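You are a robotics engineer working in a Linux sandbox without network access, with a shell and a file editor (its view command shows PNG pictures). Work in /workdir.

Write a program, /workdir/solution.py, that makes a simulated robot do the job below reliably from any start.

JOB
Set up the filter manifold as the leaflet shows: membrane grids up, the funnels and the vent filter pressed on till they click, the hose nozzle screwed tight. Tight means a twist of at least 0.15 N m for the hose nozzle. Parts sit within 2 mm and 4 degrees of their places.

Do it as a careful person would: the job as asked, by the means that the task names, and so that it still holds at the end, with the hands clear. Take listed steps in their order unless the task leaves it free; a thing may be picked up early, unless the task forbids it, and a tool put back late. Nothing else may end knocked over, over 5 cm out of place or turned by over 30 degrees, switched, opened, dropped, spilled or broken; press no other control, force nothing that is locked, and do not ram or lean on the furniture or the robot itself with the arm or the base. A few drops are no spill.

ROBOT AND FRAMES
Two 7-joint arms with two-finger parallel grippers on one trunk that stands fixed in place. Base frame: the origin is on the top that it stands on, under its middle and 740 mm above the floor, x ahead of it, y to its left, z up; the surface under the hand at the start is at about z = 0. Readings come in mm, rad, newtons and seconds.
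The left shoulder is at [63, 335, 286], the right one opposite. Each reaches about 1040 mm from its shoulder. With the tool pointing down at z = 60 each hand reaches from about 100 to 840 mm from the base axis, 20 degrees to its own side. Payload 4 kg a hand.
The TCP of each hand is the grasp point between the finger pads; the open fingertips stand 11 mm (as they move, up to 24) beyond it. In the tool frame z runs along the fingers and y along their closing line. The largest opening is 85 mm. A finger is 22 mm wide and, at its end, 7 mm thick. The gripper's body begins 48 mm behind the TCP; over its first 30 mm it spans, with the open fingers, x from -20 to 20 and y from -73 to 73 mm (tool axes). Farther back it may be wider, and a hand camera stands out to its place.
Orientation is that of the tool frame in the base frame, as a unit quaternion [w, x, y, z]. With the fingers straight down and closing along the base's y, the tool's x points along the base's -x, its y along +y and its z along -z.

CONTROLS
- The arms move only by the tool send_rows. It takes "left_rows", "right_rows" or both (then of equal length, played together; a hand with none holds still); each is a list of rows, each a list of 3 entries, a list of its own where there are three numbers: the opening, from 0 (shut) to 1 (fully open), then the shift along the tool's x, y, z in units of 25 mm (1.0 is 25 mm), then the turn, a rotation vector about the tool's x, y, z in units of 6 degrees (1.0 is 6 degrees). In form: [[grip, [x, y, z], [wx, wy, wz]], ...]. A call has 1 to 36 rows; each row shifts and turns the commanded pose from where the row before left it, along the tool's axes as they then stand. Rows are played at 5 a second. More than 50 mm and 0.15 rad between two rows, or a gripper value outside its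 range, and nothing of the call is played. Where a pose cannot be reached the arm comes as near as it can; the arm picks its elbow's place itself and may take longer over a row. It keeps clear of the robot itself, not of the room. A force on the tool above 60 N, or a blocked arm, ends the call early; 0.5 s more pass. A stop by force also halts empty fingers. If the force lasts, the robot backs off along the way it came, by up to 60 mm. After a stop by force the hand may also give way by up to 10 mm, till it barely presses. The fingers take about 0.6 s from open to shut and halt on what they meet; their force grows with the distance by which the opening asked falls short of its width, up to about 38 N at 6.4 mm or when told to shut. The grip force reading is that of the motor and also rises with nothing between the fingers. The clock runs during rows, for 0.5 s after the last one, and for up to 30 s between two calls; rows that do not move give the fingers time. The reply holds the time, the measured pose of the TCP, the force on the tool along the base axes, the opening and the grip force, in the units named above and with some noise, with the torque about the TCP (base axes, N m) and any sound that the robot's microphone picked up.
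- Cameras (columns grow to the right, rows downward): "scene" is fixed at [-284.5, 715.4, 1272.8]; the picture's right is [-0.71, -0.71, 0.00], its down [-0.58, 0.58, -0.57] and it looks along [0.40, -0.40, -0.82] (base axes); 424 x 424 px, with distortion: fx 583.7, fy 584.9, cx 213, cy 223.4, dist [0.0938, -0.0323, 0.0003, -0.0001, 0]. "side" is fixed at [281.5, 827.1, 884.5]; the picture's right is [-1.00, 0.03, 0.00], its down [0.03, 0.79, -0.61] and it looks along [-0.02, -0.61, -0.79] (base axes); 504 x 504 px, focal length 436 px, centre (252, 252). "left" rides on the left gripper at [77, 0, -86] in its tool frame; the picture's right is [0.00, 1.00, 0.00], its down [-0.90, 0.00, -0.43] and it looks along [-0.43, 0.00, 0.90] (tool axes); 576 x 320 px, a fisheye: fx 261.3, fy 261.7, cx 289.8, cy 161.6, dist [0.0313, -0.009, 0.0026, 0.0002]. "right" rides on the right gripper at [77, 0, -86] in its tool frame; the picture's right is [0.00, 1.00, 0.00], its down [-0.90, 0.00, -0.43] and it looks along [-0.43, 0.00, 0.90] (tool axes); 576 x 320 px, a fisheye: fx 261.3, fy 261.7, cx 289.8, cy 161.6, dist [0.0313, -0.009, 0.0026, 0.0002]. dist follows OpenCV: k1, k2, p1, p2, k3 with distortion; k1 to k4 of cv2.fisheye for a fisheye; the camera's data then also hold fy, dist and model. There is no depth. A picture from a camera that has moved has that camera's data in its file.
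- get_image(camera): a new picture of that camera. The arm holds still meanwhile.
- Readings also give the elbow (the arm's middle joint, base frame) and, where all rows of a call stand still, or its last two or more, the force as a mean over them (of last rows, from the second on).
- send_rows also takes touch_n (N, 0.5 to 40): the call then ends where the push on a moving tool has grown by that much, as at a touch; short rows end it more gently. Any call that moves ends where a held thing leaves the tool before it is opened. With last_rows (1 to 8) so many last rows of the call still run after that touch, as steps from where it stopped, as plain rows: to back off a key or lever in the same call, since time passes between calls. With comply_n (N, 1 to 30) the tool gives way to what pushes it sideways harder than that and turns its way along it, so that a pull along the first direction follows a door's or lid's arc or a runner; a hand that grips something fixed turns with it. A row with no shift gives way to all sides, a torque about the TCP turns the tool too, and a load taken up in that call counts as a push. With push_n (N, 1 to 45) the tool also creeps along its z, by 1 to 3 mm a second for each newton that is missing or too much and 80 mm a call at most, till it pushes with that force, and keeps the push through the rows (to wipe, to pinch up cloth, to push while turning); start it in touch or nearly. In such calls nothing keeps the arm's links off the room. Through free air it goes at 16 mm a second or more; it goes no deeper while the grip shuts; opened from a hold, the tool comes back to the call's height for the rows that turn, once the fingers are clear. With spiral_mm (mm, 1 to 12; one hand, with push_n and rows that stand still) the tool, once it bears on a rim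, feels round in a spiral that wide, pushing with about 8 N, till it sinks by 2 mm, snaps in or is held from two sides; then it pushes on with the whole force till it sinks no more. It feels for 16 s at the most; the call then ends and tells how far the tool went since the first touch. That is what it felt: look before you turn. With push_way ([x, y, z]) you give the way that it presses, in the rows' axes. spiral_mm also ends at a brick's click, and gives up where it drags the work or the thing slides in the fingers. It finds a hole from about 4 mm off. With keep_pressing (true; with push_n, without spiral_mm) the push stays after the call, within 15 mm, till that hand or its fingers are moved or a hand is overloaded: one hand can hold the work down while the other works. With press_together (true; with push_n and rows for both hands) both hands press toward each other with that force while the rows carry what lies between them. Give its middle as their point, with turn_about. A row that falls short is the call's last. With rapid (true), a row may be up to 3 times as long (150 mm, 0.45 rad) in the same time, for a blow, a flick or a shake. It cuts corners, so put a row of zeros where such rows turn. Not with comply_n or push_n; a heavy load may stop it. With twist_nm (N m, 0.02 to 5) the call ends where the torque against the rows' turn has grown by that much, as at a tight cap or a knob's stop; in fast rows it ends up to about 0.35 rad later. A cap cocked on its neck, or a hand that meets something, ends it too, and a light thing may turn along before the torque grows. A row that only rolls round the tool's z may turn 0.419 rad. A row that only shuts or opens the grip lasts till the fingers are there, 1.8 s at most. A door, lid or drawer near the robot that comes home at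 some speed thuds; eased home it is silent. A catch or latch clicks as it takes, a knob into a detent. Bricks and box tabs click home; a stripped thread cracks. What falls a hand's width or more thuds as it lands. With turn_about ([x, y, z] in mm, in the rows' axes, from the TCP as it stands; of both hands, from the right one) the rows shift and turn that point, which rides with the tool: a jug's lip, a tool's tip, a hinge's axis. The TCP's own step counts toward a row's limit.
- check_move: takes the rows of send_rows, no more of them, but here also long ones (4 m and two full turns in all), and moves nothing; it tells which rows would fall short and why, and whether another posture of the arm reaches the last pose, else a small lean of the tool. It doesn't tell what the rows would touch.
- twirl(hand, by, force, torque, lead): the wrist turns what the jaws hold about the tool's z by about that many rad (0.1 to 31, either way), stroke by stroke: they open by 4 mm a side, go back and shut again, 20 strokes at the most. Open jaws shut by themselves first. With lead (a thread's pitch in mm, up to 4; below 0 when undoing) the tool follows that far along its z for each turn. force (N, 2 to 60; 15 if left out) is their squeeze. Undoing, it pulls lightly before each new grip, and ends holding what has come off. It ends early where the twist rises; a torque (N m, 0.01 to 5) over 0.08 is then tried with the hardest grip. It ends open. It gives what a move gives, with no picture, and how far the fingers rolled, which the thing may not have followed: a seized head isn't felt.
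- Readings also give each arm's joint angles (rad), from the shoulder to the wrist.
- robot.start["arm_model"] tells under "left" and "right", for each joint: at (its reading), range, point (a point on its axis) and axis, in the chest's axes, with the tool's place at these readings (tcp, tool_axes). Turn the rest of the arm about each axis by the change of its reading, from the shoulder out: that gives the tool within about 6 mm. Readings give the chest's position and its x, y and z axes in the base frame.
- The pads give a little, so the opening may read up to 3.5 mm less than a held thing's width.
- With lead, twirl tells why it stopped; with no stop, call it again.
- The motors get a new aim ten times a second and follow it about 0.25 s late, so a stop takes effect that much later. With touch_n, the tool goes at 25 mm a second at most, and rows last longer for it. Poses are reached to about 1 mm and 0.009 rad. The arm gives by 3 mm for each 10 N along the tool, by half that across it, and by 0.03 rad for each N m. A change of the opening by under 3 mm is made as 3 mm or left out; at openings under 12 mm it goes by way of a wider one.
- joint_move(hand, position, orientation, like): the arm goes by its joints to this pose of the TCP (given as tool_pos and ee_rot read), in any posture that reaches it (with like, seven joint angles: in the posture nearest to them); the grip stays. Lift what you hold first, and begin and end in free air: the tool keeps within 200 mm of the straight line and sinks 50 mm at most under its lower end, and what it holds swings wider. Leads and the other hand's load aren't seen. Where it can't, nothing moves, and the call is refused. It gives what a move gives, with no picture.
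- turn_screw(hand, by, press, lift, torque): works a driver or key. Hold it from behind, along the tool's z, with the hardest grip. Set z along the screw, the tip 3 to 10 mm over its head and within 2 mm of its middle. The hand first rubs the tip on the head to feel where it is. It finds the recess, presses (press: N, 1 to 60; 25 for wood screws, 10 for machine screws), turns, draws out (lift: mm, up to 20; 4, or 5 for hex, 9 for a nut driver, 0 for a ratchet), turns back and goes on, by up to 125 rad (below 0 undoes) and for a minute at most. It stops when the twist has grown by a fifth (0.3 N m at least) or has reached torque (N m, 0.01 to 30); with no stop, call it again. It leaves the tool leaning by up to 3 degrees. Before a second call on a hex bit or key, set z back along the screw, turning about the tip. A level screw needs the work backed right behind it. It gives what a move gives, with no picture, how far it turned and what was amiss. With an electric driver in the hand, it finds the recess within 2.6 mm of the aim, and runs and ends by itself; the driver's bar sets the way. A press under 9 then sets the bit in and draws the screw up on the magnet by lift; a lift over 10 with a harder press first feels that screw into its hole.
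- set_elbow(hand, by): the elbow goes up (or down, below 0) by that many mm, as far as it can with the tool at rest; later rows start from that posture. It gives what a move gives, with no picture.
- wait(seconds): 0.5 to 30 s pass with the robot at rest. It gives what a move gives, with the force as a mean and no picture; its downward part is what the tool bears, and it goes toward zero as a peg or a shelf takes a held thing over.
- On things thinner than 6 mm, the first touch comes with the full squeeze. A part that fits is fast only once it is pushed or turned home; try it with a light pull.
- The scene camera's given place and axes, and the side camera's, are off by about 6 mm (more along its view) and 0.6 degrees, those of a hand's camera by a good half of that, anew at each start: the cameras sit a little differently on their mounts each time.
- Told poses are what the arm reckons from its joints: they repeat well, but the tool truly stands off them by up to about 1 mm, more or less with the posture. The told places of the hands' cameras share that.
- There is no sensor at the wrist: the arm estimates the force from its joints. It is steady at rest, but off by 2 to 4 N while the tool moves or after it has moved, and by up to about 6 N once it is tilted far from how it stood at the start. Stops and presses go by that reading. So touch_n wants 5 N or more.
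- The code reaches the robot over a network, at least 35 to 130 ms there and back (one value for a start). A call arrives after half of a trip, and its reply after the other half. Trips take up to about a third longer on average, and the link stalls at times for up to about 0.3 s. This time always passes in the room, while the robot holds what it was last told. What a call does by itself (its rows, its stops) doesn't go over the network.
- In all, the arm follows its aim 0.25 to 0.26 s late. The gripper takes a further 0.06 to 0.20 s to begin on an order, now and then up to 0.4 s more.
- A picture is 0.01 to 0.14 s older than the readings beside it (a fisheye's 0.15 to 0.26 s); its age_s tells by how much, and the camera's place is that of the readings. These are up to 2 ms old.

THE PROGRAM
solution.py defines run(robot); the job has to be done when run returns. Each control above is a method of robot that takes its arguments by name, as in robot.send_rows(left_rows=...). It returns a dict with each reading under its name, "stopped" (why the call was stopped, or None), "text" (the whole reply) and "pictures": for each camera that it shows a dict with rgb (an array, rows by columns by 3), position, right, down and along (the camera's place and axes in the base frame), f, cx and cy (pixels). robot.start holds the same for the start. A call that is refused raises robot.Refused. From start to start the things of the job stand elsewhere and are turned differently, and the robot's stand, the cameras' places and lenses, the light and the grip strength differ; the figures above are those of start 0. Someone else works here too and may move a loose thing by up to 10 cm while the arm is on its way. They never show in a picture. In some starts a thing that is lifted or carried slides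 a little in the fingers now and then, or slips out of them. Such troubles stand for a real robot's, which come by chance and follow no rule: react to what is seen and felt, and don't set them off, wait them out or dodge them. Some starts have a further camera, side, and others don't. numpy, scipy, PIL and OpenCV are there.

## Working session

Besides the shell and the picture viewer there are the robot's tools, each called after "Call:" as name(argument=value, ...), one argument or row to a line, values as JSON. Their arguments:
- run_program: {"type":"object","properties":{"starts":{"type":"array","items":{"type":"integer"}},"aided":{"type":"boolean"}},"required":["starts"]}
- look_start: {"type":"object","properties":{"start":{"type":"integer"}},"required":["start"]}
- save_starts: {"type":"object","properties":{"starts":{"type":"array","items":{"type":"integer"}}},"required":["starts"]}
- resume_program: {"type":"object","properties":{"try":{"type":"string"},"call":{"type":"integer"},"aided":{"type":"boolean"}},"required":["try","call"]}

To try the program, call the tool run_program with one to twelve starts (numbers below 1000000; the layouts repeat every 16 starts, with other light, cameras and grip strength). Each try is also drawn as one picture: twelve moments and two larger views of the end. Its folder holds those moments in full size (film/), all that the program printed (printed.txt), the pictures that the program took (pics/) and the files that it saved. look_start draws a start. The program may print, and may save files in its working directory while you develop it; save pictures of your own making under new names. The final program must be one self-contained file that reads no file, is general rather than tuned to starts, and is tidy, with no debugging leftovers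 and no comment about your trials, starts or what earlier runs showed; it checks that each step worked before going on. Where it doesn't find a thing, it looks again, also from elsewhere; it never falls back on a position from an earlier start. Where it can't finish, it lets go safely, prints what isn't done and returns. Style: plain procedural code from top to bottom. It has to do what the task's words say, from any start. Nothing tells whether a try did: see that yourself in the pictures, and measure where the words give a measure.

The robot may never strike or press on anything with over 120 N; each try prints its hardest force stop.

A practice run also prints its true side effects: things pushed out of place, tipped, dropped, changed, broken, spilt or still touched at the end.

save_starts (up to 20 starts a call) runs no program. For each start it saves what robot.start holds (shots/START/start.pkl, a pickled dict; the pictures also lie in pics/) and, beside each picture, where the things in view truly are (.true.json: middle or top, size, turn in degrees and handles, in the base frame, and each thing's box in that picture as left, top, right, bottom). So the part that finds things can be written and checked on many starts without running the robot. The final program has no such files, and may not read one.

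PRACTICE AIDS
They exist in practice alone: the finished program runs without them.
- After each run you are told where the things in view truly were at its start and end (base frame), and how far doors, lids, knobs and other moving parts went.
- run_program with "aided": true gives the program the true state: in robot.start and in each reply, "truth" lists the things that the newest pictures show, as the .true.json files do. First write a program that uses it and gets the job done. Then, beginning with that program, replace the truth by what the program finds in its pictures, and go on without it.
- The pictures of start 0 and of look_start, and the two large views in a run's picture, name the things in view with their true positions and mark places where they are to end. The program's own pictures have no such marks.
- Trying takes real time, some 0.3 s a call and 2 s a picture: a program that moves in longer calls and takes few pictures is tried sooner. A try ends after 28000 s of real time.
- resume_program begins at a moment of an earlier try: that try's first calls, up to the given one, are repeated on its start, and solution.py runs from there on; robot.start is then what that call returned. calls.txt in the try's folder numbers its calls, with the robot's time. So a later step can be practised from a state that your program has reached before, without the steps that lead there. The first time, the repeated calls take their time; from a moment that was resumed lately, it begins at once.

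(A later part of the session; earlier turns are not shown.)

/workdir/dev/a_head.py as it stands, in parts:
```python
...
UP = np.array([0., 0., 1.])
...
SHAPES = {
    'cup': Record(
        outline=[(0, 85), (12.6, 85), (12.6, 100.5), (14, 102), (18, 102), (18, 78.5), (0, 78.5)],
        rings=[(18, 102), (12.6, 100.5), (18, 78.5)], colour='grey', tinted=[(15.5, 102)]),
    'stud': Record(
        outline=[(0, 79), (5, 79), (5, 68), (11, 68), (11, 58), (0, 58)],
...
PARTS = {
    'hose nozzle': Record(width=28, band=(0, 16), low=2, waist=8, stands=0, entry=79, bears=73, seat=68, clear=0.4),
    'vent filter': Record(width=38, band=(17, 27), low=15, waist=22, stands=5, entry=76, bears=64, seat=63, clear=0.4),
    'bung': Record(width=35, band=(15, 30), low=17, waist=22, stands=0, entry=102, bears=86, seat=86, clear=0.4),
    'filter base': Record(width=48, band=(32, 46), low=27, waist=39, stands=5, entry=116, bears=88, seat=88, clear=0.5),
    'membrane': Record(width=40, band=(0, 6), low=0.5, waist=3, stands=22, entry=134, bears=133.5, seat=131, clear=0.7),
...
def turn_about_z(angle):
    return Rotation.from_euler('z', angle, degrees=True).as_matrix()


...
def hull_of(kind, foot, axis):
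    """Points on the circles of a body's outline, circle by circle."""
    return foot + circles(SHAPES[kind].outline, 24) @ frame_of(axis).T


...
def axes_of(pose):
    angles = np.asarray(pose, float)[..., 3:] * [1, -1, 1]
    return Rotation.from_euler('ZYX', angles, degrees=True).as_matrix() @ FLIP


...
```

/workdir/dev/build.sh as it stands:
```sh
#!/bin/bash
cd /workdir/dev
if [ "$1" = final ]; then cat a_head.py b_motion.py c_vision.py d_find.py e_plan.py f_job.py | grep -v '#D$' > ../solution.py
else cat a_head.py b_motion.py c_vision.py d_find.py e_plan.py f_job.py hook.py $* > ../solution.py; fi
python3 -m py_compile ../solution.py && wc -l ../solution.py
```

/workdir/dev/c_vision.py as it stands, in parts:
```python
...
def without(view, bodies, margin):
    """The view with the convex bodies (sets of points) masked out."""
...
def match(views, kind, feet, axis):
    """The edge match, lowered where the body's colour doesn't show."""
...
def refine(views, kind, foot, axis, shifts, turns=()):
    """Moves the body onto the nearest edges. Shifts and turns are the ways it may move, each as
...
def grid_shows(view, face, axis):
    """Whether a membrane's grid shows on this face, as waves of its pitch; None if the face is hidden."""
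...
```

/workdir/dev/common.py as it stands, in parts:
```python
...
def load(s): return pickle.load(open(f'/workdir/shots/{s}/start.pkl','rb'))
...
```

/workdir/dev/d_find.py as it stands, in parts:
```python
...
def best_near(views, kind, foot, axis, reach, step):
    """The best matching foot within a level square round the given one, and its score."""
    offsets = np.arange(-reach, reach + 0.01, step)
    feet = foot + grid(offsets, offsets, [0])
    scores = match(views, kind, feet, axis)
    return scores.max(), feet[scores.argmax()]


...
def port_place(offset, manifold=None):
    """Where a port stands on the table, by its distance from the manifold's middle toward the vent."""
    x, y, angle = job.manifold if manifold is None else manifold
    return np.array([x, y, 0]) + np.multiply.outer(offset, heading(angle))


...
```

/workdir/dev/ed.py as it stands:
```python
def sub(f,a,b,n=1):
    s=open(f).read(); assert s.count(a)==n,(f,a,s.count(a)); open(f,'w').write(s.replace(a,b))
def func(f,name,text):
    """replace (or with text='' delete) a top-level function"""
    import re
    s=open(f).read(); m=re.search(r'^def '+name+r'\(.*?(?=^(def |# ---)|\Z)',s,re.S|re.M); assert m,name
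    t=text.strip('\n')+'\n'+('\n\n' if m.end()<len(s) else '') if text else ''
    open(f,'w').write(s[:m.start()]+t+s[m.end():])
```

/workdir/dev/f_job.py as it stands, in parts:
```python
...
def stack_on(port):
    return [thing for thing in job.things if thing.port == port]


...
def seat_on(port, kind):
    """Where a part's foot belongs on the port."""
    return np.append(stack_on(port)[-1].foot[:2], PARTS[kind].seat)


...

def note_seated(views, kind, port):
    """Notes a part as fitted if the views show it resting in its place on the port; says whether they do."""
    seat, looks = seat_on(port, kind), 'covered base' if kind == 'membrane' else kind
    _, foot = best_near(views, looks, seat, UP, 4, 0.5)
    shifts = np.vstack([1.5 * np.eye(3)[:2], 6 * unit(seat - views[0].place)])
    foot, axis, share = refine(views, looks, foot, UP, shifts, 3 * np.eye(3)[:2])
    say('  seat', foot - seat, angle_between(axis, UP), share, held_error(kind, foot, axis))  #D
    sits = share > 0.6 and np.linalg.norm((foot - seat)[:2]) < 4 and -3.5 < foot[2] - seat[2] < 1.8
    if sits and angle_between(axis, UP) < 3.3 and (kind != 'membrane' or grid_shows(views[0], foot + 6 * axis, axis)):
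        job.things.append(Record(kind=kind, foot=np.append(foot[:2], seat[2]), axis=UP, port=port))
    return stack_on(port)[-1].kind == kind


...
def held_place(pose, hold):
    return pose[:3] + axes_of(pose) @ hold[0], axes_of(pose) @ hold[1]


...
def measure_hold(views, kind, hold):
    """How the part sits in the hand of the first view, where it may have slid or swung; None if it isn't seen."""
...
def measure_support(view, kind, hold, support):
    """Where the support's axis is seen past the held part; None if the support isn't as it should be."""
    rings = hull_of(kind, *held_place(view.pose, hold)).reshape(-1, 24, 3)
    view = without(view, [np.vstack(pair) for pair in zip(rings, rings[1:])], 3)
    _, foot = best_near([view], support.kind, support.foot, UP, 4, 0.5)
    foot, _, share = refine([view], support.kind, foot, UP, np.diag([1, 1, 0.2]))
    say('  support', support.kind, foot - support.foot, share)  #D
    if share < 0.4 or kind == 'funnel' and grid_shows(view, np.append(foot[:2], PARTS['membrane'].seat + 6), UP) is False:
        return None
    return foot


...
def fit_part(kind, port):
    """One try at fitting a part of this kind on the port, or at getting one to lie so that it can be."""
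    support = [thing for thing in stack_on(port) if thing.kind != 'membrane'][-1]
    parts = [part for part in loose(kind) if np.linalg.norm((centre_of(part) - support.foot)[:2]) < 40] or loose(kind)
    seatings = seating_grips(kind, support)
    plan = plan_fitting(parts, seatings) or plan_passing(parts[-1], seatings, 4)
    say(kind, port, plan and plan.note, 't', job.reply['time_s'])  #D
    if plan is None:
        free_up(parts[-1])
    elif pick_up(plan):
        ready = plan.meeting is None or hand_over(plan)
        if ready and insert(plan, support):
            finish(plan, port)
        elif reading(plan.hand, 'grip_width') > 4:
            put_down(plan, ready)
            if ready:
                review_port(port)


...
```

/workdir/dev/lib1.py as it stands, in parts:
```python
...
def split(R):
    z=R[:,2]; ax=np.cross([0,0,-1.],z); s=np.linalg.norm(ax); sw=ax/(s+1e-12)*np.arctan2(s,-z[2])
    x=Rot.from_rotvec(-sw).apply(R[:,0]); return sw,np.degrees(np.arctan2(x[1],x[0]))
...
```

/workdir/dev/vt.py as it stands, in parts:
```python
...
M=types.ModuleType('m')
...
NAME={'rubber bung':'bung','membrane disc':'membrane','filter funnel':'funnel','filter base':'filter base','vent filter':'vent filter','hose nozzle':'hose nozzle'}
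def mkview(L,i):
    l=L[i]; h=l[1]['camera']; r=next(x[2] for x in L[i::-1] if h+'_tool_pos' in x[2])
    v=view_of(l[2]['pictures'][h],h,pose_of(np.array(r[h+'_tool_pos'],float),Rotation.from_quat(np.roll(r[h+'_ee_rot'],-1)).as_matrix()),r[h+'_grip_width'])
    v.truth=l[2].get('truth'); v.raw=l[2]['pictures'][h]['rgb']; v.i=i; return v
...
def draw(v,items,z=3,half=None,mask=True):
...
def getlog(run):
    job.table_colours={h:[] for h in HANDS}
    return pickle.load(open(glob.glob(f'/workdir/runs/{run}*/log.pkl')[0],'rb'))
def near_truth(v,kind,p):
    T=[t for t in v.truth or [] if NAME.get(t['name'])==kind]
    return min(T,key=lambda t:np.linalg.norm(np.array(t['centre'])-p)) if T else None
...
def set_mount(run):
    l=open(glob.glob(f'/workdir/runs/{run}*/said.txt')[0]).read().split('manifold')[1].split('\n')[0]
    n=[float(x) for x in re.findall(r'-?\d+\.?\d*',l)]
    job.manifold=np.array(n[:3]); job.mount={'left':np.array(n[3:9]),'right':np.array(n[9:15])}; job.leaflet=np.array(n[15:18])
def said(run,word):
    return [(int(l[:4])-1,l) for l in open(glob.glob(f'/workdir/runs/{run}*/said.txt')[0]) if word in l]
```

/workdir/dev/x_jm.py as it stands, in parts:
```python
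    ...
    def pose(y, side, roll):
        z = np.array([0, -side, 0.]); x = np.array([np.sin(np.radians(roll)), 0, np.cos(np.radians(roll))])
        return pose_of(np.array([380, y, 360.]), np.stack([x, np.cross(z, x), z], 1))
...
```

```bash
cd /workdir/dev && export OMP_NUM_THREADS=1 OPENBLAS_NUM_THREADS=1 && grep -E "sight funnel" ../runs/0[24][4-8]*/said.txt | awk '{for(i=1;i<=NF;i++) if($i=="err" && $(i-1)<0.48) print}' | cut -c9-170; cat > t60.py <<'E'
# how well the base under a funnel is measured, with either shape
from vt import *
M.say=lambda *a:None; M.held_error=lambda *a:''
rows=[];tiles=[]
for path in sorted(glob.glob('/workdir/runs/04[78]*/said.txt')):
    run=path.split('/')[3]; lines=open(path).read().split('\n')
    L=getlog(run); set_mount(run); idx=[i for i,l in enumerate(L) if l[0]=='get_image']
    for i in idx[:6]: mkview(L,i)
    on=False
    for k,l in enumerate(lines):
        on|=' funnel -100' in l
        if on and 'support' in l:
            v=mkview(L,int(l[:4])-1); t=near_truth(v,'funnel',v.pose[:3]); A=axes_of(v.pose); c=np.array(t['centre'],float)
            h=measure_hold([v],'funnel',((c-34*UP-v.pose[:3])@A,UP@A)); f,a=held_place(v.pose,h); eh=(f+34*a-c)
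            tb=near_truth(v,'membrane',f); b=np.array(tb['centre'],float)
            shift=np.array(re.findall(r'\[(.*?)\]',l)[0].split(),float)
            rings=hull_of('funnel',f,a).reshape(-1,24,3); w=without(v,[np.vstack(p) for p in zip(rings,rings[1:])],3)
            out=[]
            for kind,z in (('filter base',88),('covered base',131)):
                _,foot=best_near([w],kind,np.append(b[:2]+eh[:2],z),UP,4,.5); foot,_,share=refine([w],kind,foot,UP,np.diag([1,1,.2]))
                e=(foot-b-eh)[:2]@turn_about_z(v.pose[3])[:2,:2]; out+=[*e,share]
                if kind=='covered base' and len(tiles)<8 and (abs(out[0])>1.8 or abs(out[3])>1.8): tiles.append(draw(Record(**{**vars(w)}),[(kind,foot,UP)],3,170))
            sp=next((m for m in lines[k:k+5] if 'spiral' in m),'')
            rows.append(out); print(run[4:],v.hand[0],round(v.pose[4]),np.round(out,1),'shift',round(np.linalg.norm(shift),1),'spiral' if sp else '')
rows=np.array(rows); print(rows.mean(0),rows.std(0),np.abs(rows).max(0),rows.min(0))
while len(tiles)%4: tiles.append(0*tiles[0])
cv2.imwrite('/tmp/v1.png',np.vstack([np.hstack(tiles[i:i+4]) for i in range(0,len(tiles),4)])[...,::-1])
E
python3 t60.py
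```

```text
025_start62/said.txt: 727   sight funnel [117.5 -197.2 -0.06] [-0.51 -1.2 -0.06] 0.16 err [0.50 -0.20 -0.10] tilt 0 0
025_start62/said.txt: 749   sight funnel [116.8 -196.1 -0.05] [-0.85 0.79 -0.05] 0.17 err [-0.20 0.90 -0.10] tilt 0 0
025_start62/said.txt: 771   sight funnel [116.3 -196.7 -0.04] [-0.99 -0.09 -0.04] 0.17 err [-0.70 0.30 -0.00] tilt 0 0
025_start62/said.txt: 793   sight funnel [116.1 -196.1 0.04] [-1.0 0.37 0.04] 0.10 err [-0.90 0.90 0.00] tilt 0 0
025_start62/said.txt: 815   sight funnel [116.1 -196.2 0.03] [-1.2 0.40 0.03] 0.12 err [-0.90 0.80 0.00] tilt 0 0
025_start62/said.txt: 838   sight funnel [116.0 -196.6 0.03] [-1.3 -0.26 0.03] 0.09 err [-1.0 0.40 0.00] tilt 0 0
025_start62/said.txt: 861   sight funnel [115.8 -196.7 0.02] [-1.4 -0.06 0.02] 0.13 err [-1.2 0.30 0.00] tilt 0 0
025_start62/said.txt: 884   sight funnel [117.8 -196.8 -0.08] [0.53 -0.42 -0.08] 0.15 err [0.80 0.20 -0.10] tilt 0 0
start67 r -8 [-1.5 -0.1  0.8 -0.7  0.4  0.8] shift 1.3 
start67 r -16 [-1.8  2.1  0.7 -0.8  1.4  0.9] shift 1.1 
start67 r -24 [-1.4  1.   0.9 -1.4  1.   0.9] shift 0.5 
start68 r -16 [-3.9 -0.1  0.6 -1.7  0.5  0.9] shift 2.8 
start68 r -16 [-2.1  0.5  0.6 -0.2 -0.2  0.9] shift 2.8 
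start68 l -16 [-3.   0.8  0.5 -1.1  0.1  1. ] shift 4.8 
start69 l 0 [-2.4 -1.1  0.7 -0.5 -0.8  0.9] shift 2.5 
start69 l 0 [-3.2 -0.1  0.6 -1.   1.3  0.9] shift 1.4 
start69 l -16 [-5.8 -0.9  0.7 -1.  -0.1  0.9] shift 4.3 spiral
start70 l 0 [-3.  -0.   0.7 -0.8  0.2  0.9] shift 2.3 spiral
start70 l 0 [-1.   0.1  0.9 -1.2  0.2  0.9] shift 1.1 
start70 r -24 [-1.1 -1.6  0.6  0.6 -1.   0.9] shift 0.6 
start71 l 0 [-2.4  0.5  0.7 -2.1  0.1  0.6] shift 2.7 
start71 l 0 [-1.8  0.1  0.7  0.3 -0.6  0.8] shift 2.6 
start71 l 0 [-2.3 -0.   0.7 -0.3  0.9  0.9] shift 1.9 
start72 l 0 [-3.  -0.1  0.7 -0.6  0.2  0.9] shift 3.4 
start72 r -8 [0.2 1.5 0.9 0.1 1.4 0.9] shift 1.1 
start72 l 23 [-1.9  0.8  0.8 -1.2  0.6  1. ] shift 1.6 
start73 r -8 [-2.3  0.7  0.6 -0.6  0.2  0.9] shift 1.3 
start73 r -16 [-5.5 -0.5  0.6 -0.4  0.1  0.9] shift 5.2 spiral
start73 r -32 [-0.5  0.8  0.7  0.  -0.1  0.9] shift 1.5 
start74 r 0 [-3.1 -1.4  0.7 -0.4 -1.1  0.9] shift 2.9 
start74 l 8 [-0.5  0.6  0.9 -0.8  0.8  1. ] shift 1.0 
start74 r -32 [-0.8  1.5  0.8 -0.2  1.1  0.8] shift 2.0 
start75 l 8 [-3.1 -0.1  0.8 -1.7  0.1  0.9] shift 2.6 spiral
start75 r -16 [-4.4 -0.6  0.6 -1.9 -0.4  0.9] shift 5.7 spiral
start75 l -16 [-0.4  0.3  0.9 -0.   0.7  1. ] shift 1.5 
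start76 r 0 [-2.9  0.6  0.7 -0.8 -0.1  0.8] shift 2.6 
start76 r -8 [-3.   0.6  0.7 -1.4 -0.2  0.9] shift 2.0 
start76 r -16 [-5.9 -0.6  0.6 -0.6 -0.1  0.9] shift 5.0 spiral
start77 l 0 [-0.5 -1.4  0.8  0.4 -1.1  0.9] shift 0.9 
start77 l 0 [-4.3 -0.1  0.6 -0.5 -0.1  0.9] shift 1.9 
start77 l 8 [-2.8  1.4  0.7 -0.3  0.3  1. ] shift 3.2 spiral
start78 l 0 [-4.4 -0.6  0.7 -0.3 -0.2  0.9] shift 3.8 
start78 l 0 [-2.   0.2  0.6 -0.2 -0.2  1. ] shift 2.6 
start78 l -16 [-5.1 -0.6  0.7  0.2  0.2  0.9] shift 2.3 
start79 l 0 [-2.   0.   0.8 -0.6  0.1  0.9] shift 0.7 
start79 l 1 [-2.2  1.1  0.8 -0.7  0.6  0.9] shift 1.9 
start79 l 16 [-2.7  1.   0.8 -1.4  0.4  1. ] shift 2.1 
start80 l 0 [-2.6 -1.1  0.6 -0.5 -0.4  0.8] shift 3.8 spiral
start80 r -16 [ 0.6  0.1  0.9  0.4 -0.   0.9] shift 0.4 
start80 r 0 [-1.   0.9  0.7  0.2 -0.3  0.9] shift 0.8 
start81 r 0 [-4.2  0.4  0.8 -1.9  0.1  1. ] shift 3.0 spiral
start81 r -16 [-3.9 -0.6  0.7 -1.5 -0.6  0.9] shift 2.2 
start81 r -24 [-3.1  0.5  0.7 -1.2 -0.1  0.9] shift 0.0 
start82 l 0 [-2.7 -0.1  0.6 -0.6  0.1  0.8] shift 1.7 
start82 l 0 [-2.2 -0.6  0.5 -1.2  0.   0.8] shift 2.8 
start82 l 0 [-2.8 -0.9  0.6 -0.5 -0.1  0.7] shift 3.0 
[-2.53  0.1   0.71 -0.68  0.11  0.89] [1.48 0.82 0.1  0.64 0.58 0.07] [5.87 2.06 0.93 2.07 1.43 0.98] [-5.87 -1.57  0.53 -2.07 -1.14  0.64]
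```

```bash
cd /workdir/dev && export OMP_NUM_THREADS=1 OPENBLAS_NUM_THREADS=1 && cat > t61.py <<'E'
# support error relative to the held part's error, per kind
from vt import *
import collections
M.say=lambda *a:None; M.held_error=lambda *a:''
SUP={'bung':('cup',0,None),'filter base':('bung',86,'bung'),'membrane':('filter base',88,'filter base'),'vent filter':('socket',0,None),'hose nozzle':('stud',0,None)}
R=collections.defaultdict(list)
for path in sorted(glob.glob('/workdir/runs/04[78]*/said.txt'))[int(sys.argv[1])::2]:
    run=path.split('/')[3]; lines=open(path).read().split('\n')
    L=getlog(run); set_mount(run); idx=[i for i,l in enumerate(L) if l[0]=='get_image']
    for i in idx[:6]: mkview(L,i)
    for k,l in enumerate(lines):
        m=re.match(r'\s*\d+ (hose nozzle|vent filter|bung|filter base|membrane|funnel) (-?\d+)',l)
        if m: kind,port=m.group(1),int(m.group(2))
        if 'support' in l and kind!='funnel':
            v=mkview(L,int(l[:4])-1); t=near_truth(v,kind,v.pose[:3]); A=axes_of(v.pose); c=np.array(t['centre'],float); H=max(z for r,z in SHAPES[kind].outline)/2
            if t['tilt']>4: continue
            h=measure_hold([v],kind,((c-H*UP-v.pose[:3])@A,UP@A)); f,a=held_place(v.pose,h); eh=(f+H*a-c)
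            sk,z,tk=SUP[kind]
            if tk: b=np.array(near_truth(v,tk,port_place(port)+100*UP)['centre'],float)
            else:
                tm=next((t for t in v.truth if 'manifold' in t['name']),None)
                fin=[l[2]['truth'] for l in L if l[0]=='get_image' and l[2].get('truth')][-25:]
                cs=[t['centre'] for T in fin for t in T if NAME.get(t['name'])==kind and np.linalg.norm((t['centre']-port_place(port))[:2])<8]
                if not cs: continue
                b=np.median(cs,0)
            rings=hull_of(kind,f,a).reshape(-1,24,3); w=without(v,[np.vstack(p) for p in zip(rings,rings[1:])],3)
            _,foot=best_near([w],sk,np.append(b[:2]+eh[:2],z),UP,4,.5); foot,_,share=refine([w],sk,foot,UP,np.diag([1,1,.2]))
            R[kind].append([*((foot-b-eh)[:2]@turn_about_z(v.pose[3])[:2,:2]),share])
pickle.dump(dict(R),open(f'/tmp/r{sys.argv[1]}.pkl','wb'))
E
python3 t61.py 0 & python3 t61.py 1; wait; python3 - <<'E'
import pickle,numpy as np
np.set_printoptions(precision=2,suppress=True)
A,B=(pickle.load(open(f'/tmp/r{i}.pkl','rb')) for i in (0,1))
for k in A:
    v=np.array(A[k]+B[k]); print(k,len(v),'mean',v.mean(0),'sd',v.std(0),'max',np.abs(v).max(0),'min share',v[:,2].min().round(2))
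E
grep -h -B3 "spiral" ../runs/04[78]*/said.txt | grep -E "support|spiral" | cut -c1-110
```

```text
hose nozzle 16 mean [-0.18 -0.06  0.85] sd [0.69 0.87 0.12] max [1.74 1.66 0.98] min share 0.46
vent filter 16 mean [0.25 0.18 0.89] sd [1.04 0.39 0.07] max [2.51 0.76 0.98] min share 0.74
bung 49 mean [0.51 0.09 0.85] sd [1.23 0.55 0.05] max [3.92 1.43 0.95] min share 0.71
filter base 48 mean [0.22 0.23 0.96] sd [0.67 0.54 0.02] max [2.23 1.56 1.  ] min share 0.9
membrane 48 mean [0.35 0.02 0.9 ] sd [0.57 0.47 0.04] max [1.49 1.25 0.98] min share 0.83
 358   support bung [1.3 -0.33 -0.01] 0.99
 368   spiral [-1.8 -0.02 0.47 -0.27 -0.15 -1.6] [0.10 1.4 0.40] False
 536   support filter base [-3.3 -2.8 0.01] 0.65
 545   spiral [-3.3 2.1 1.0 0.37 -0.32 -0.71] [-0.90 0.60 2.8] False
 626   spiral [-1.2 -2.2 1.4 -0.45 1.0 -0.08] [7.3 5.3 3.8] False
 329   support cup [-0.37 -0.76 -0.02] 0.85
 335   spiral [-1.0 -1.8 -2.0 -0.08 0.19 -0.10] [-1.2 1.2 -0.40] False
 681   support filter base [-4.7 -2.3 0.01] 0.64
 687   spiral [3.3 -1.1 0.67 -0.64 0.36 0.98] [-1.00 1.4 2.5] False
 486   spiral [2.6 0.20 2.5 -0.28 -0.97 0.40] [-4.7 4.7 7.8] False
 512   support filter base [-4.8 -3.0 0.01] 0.64
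 522   spiral [3.3 -0.06 0.82 -0.36 -0.06 0.37] [-0.80 -1.2 1.9] False
 420   support socket [-1.2 0.19 0.00] 0.83
 430   spiral [-4.7 5.1 -1.8 -0.80 1.3 -0.01] [2.7 -0.40 -2.3] False
 549   support socket [-0.57 0.63 0.00] 0.84
 556   spiral [2.7 -4.3 0.76 0.50 -0.43 0.06] [-0.10 1.6 2.0] False
 812   support bung [0.65 -1.9 0.00] 0.94
 822   spiral [0.12 -0.25 0.09 0.39 0.06 -0.53] [-0.10 2.1 0.70] False
 949   support filter base [-3.5 -3.6 0.01] 0.69
 959   spiral [4.1 2.6 1.0 0.13 -0.15 0.01] [1.0 0.00 1.9] False
 336   support cup [0.25 0.60 -0.04] 0.89
 346   spiral [-0.56 -8.7 6.2 -0.72 -0.04 -0.15] [0.50 -3.4 7.8] False
 353   support cup [-0.12 -0.24 -0.17] 0.91
 360   spiral [-2.5 -3.2 -0.39 0.26 -0.80 0.30] [0.80 1.3 2.3] False
 554   spiral [0.39 -3.3 1.5 0.63 -0.24 -0.16] [-0.90 2.0 2.0] False
 399   support bung [-0.81 -1.7 -0.02] 0.96
 405   spiral [-1.6 2.6 -2.4 0.20 -0.38 -0.54] [0.10 -0.40 -2.1] False
 439   support bung [-1.6 -0.63 0.02] 0.95
 444   spiral [0.06 1.2 -0.88 0.17 -0.34 -0.39] [-0.10 0.60 -0.80] False
 508   spiral [2.1 -0.09 0.39 -0.46 -0.46 0.40] [0.40 -0.50 -1.6] False
 369   support bung [-1.7 -1.3 0.00] 0.97
 376   spiral [0.64 0.41 -1.1 0.17 -0.79 -0.03] [-0.60 0.60 -1.0] False
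 500   spiral [1.5 0.55 -0.08 -0.23 0.76 0.34] [2.6 1.5 6.2] False
```

```bash
cd /workdir/dev && cat > /tmp/e1.py <<'E'
from ed import *
sub('f_job.py',"""def note_seated(views, kind, port):""",'''def fitted_shape(kind):
    """Once in place, a membrane shows as one body with its filter base."""
    return 'covered base' if kind == 'membrane' else kind


def note_seated(views, kind, port):''')
sub('f_job.py',"""    seat, looks = seat_on(port, kind), 'covered base' if kind == 'membrane' else kind
    _, foot = best_near(views, looks, seat, UP, 4, 0.5)""","""    seat = seat_on(port, kind)
    _, foot = best_near(views, fitted_shape(kind), seat, UP, 4, 0.5)""")
sub('f_job.py',"refine(views, looks, foot,","refine(views, fitted_shape(kind), foot,")
sub('f_job.py',"best_near([view], support.kind, support.foot","best_near([view], fitted_shape(support.kind), support.foot")
sub('f_job.py',"refine([view], support.kind, foot","refine([view], fitted_shape(support.kind), foot")
sub('f_job.py',"kind == 'funnel' and grid_shows(view, np.append(foot[:2], PARTS['membrane'].seat + 6), UP) is False","support.kind == 'membrane' and grid_shows(view, foot + 6 * UP, UP) is False")
sub('f_job.py',"support = [thing for thing in stack_on(port) if thing.kind != 'membrane'][-1]","support = stack_on(port)[-1]")
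E
PYTHONPATH=. python3 /tmp/e1.py && ./build.sh
```

```text
1774 ../solution.py
```

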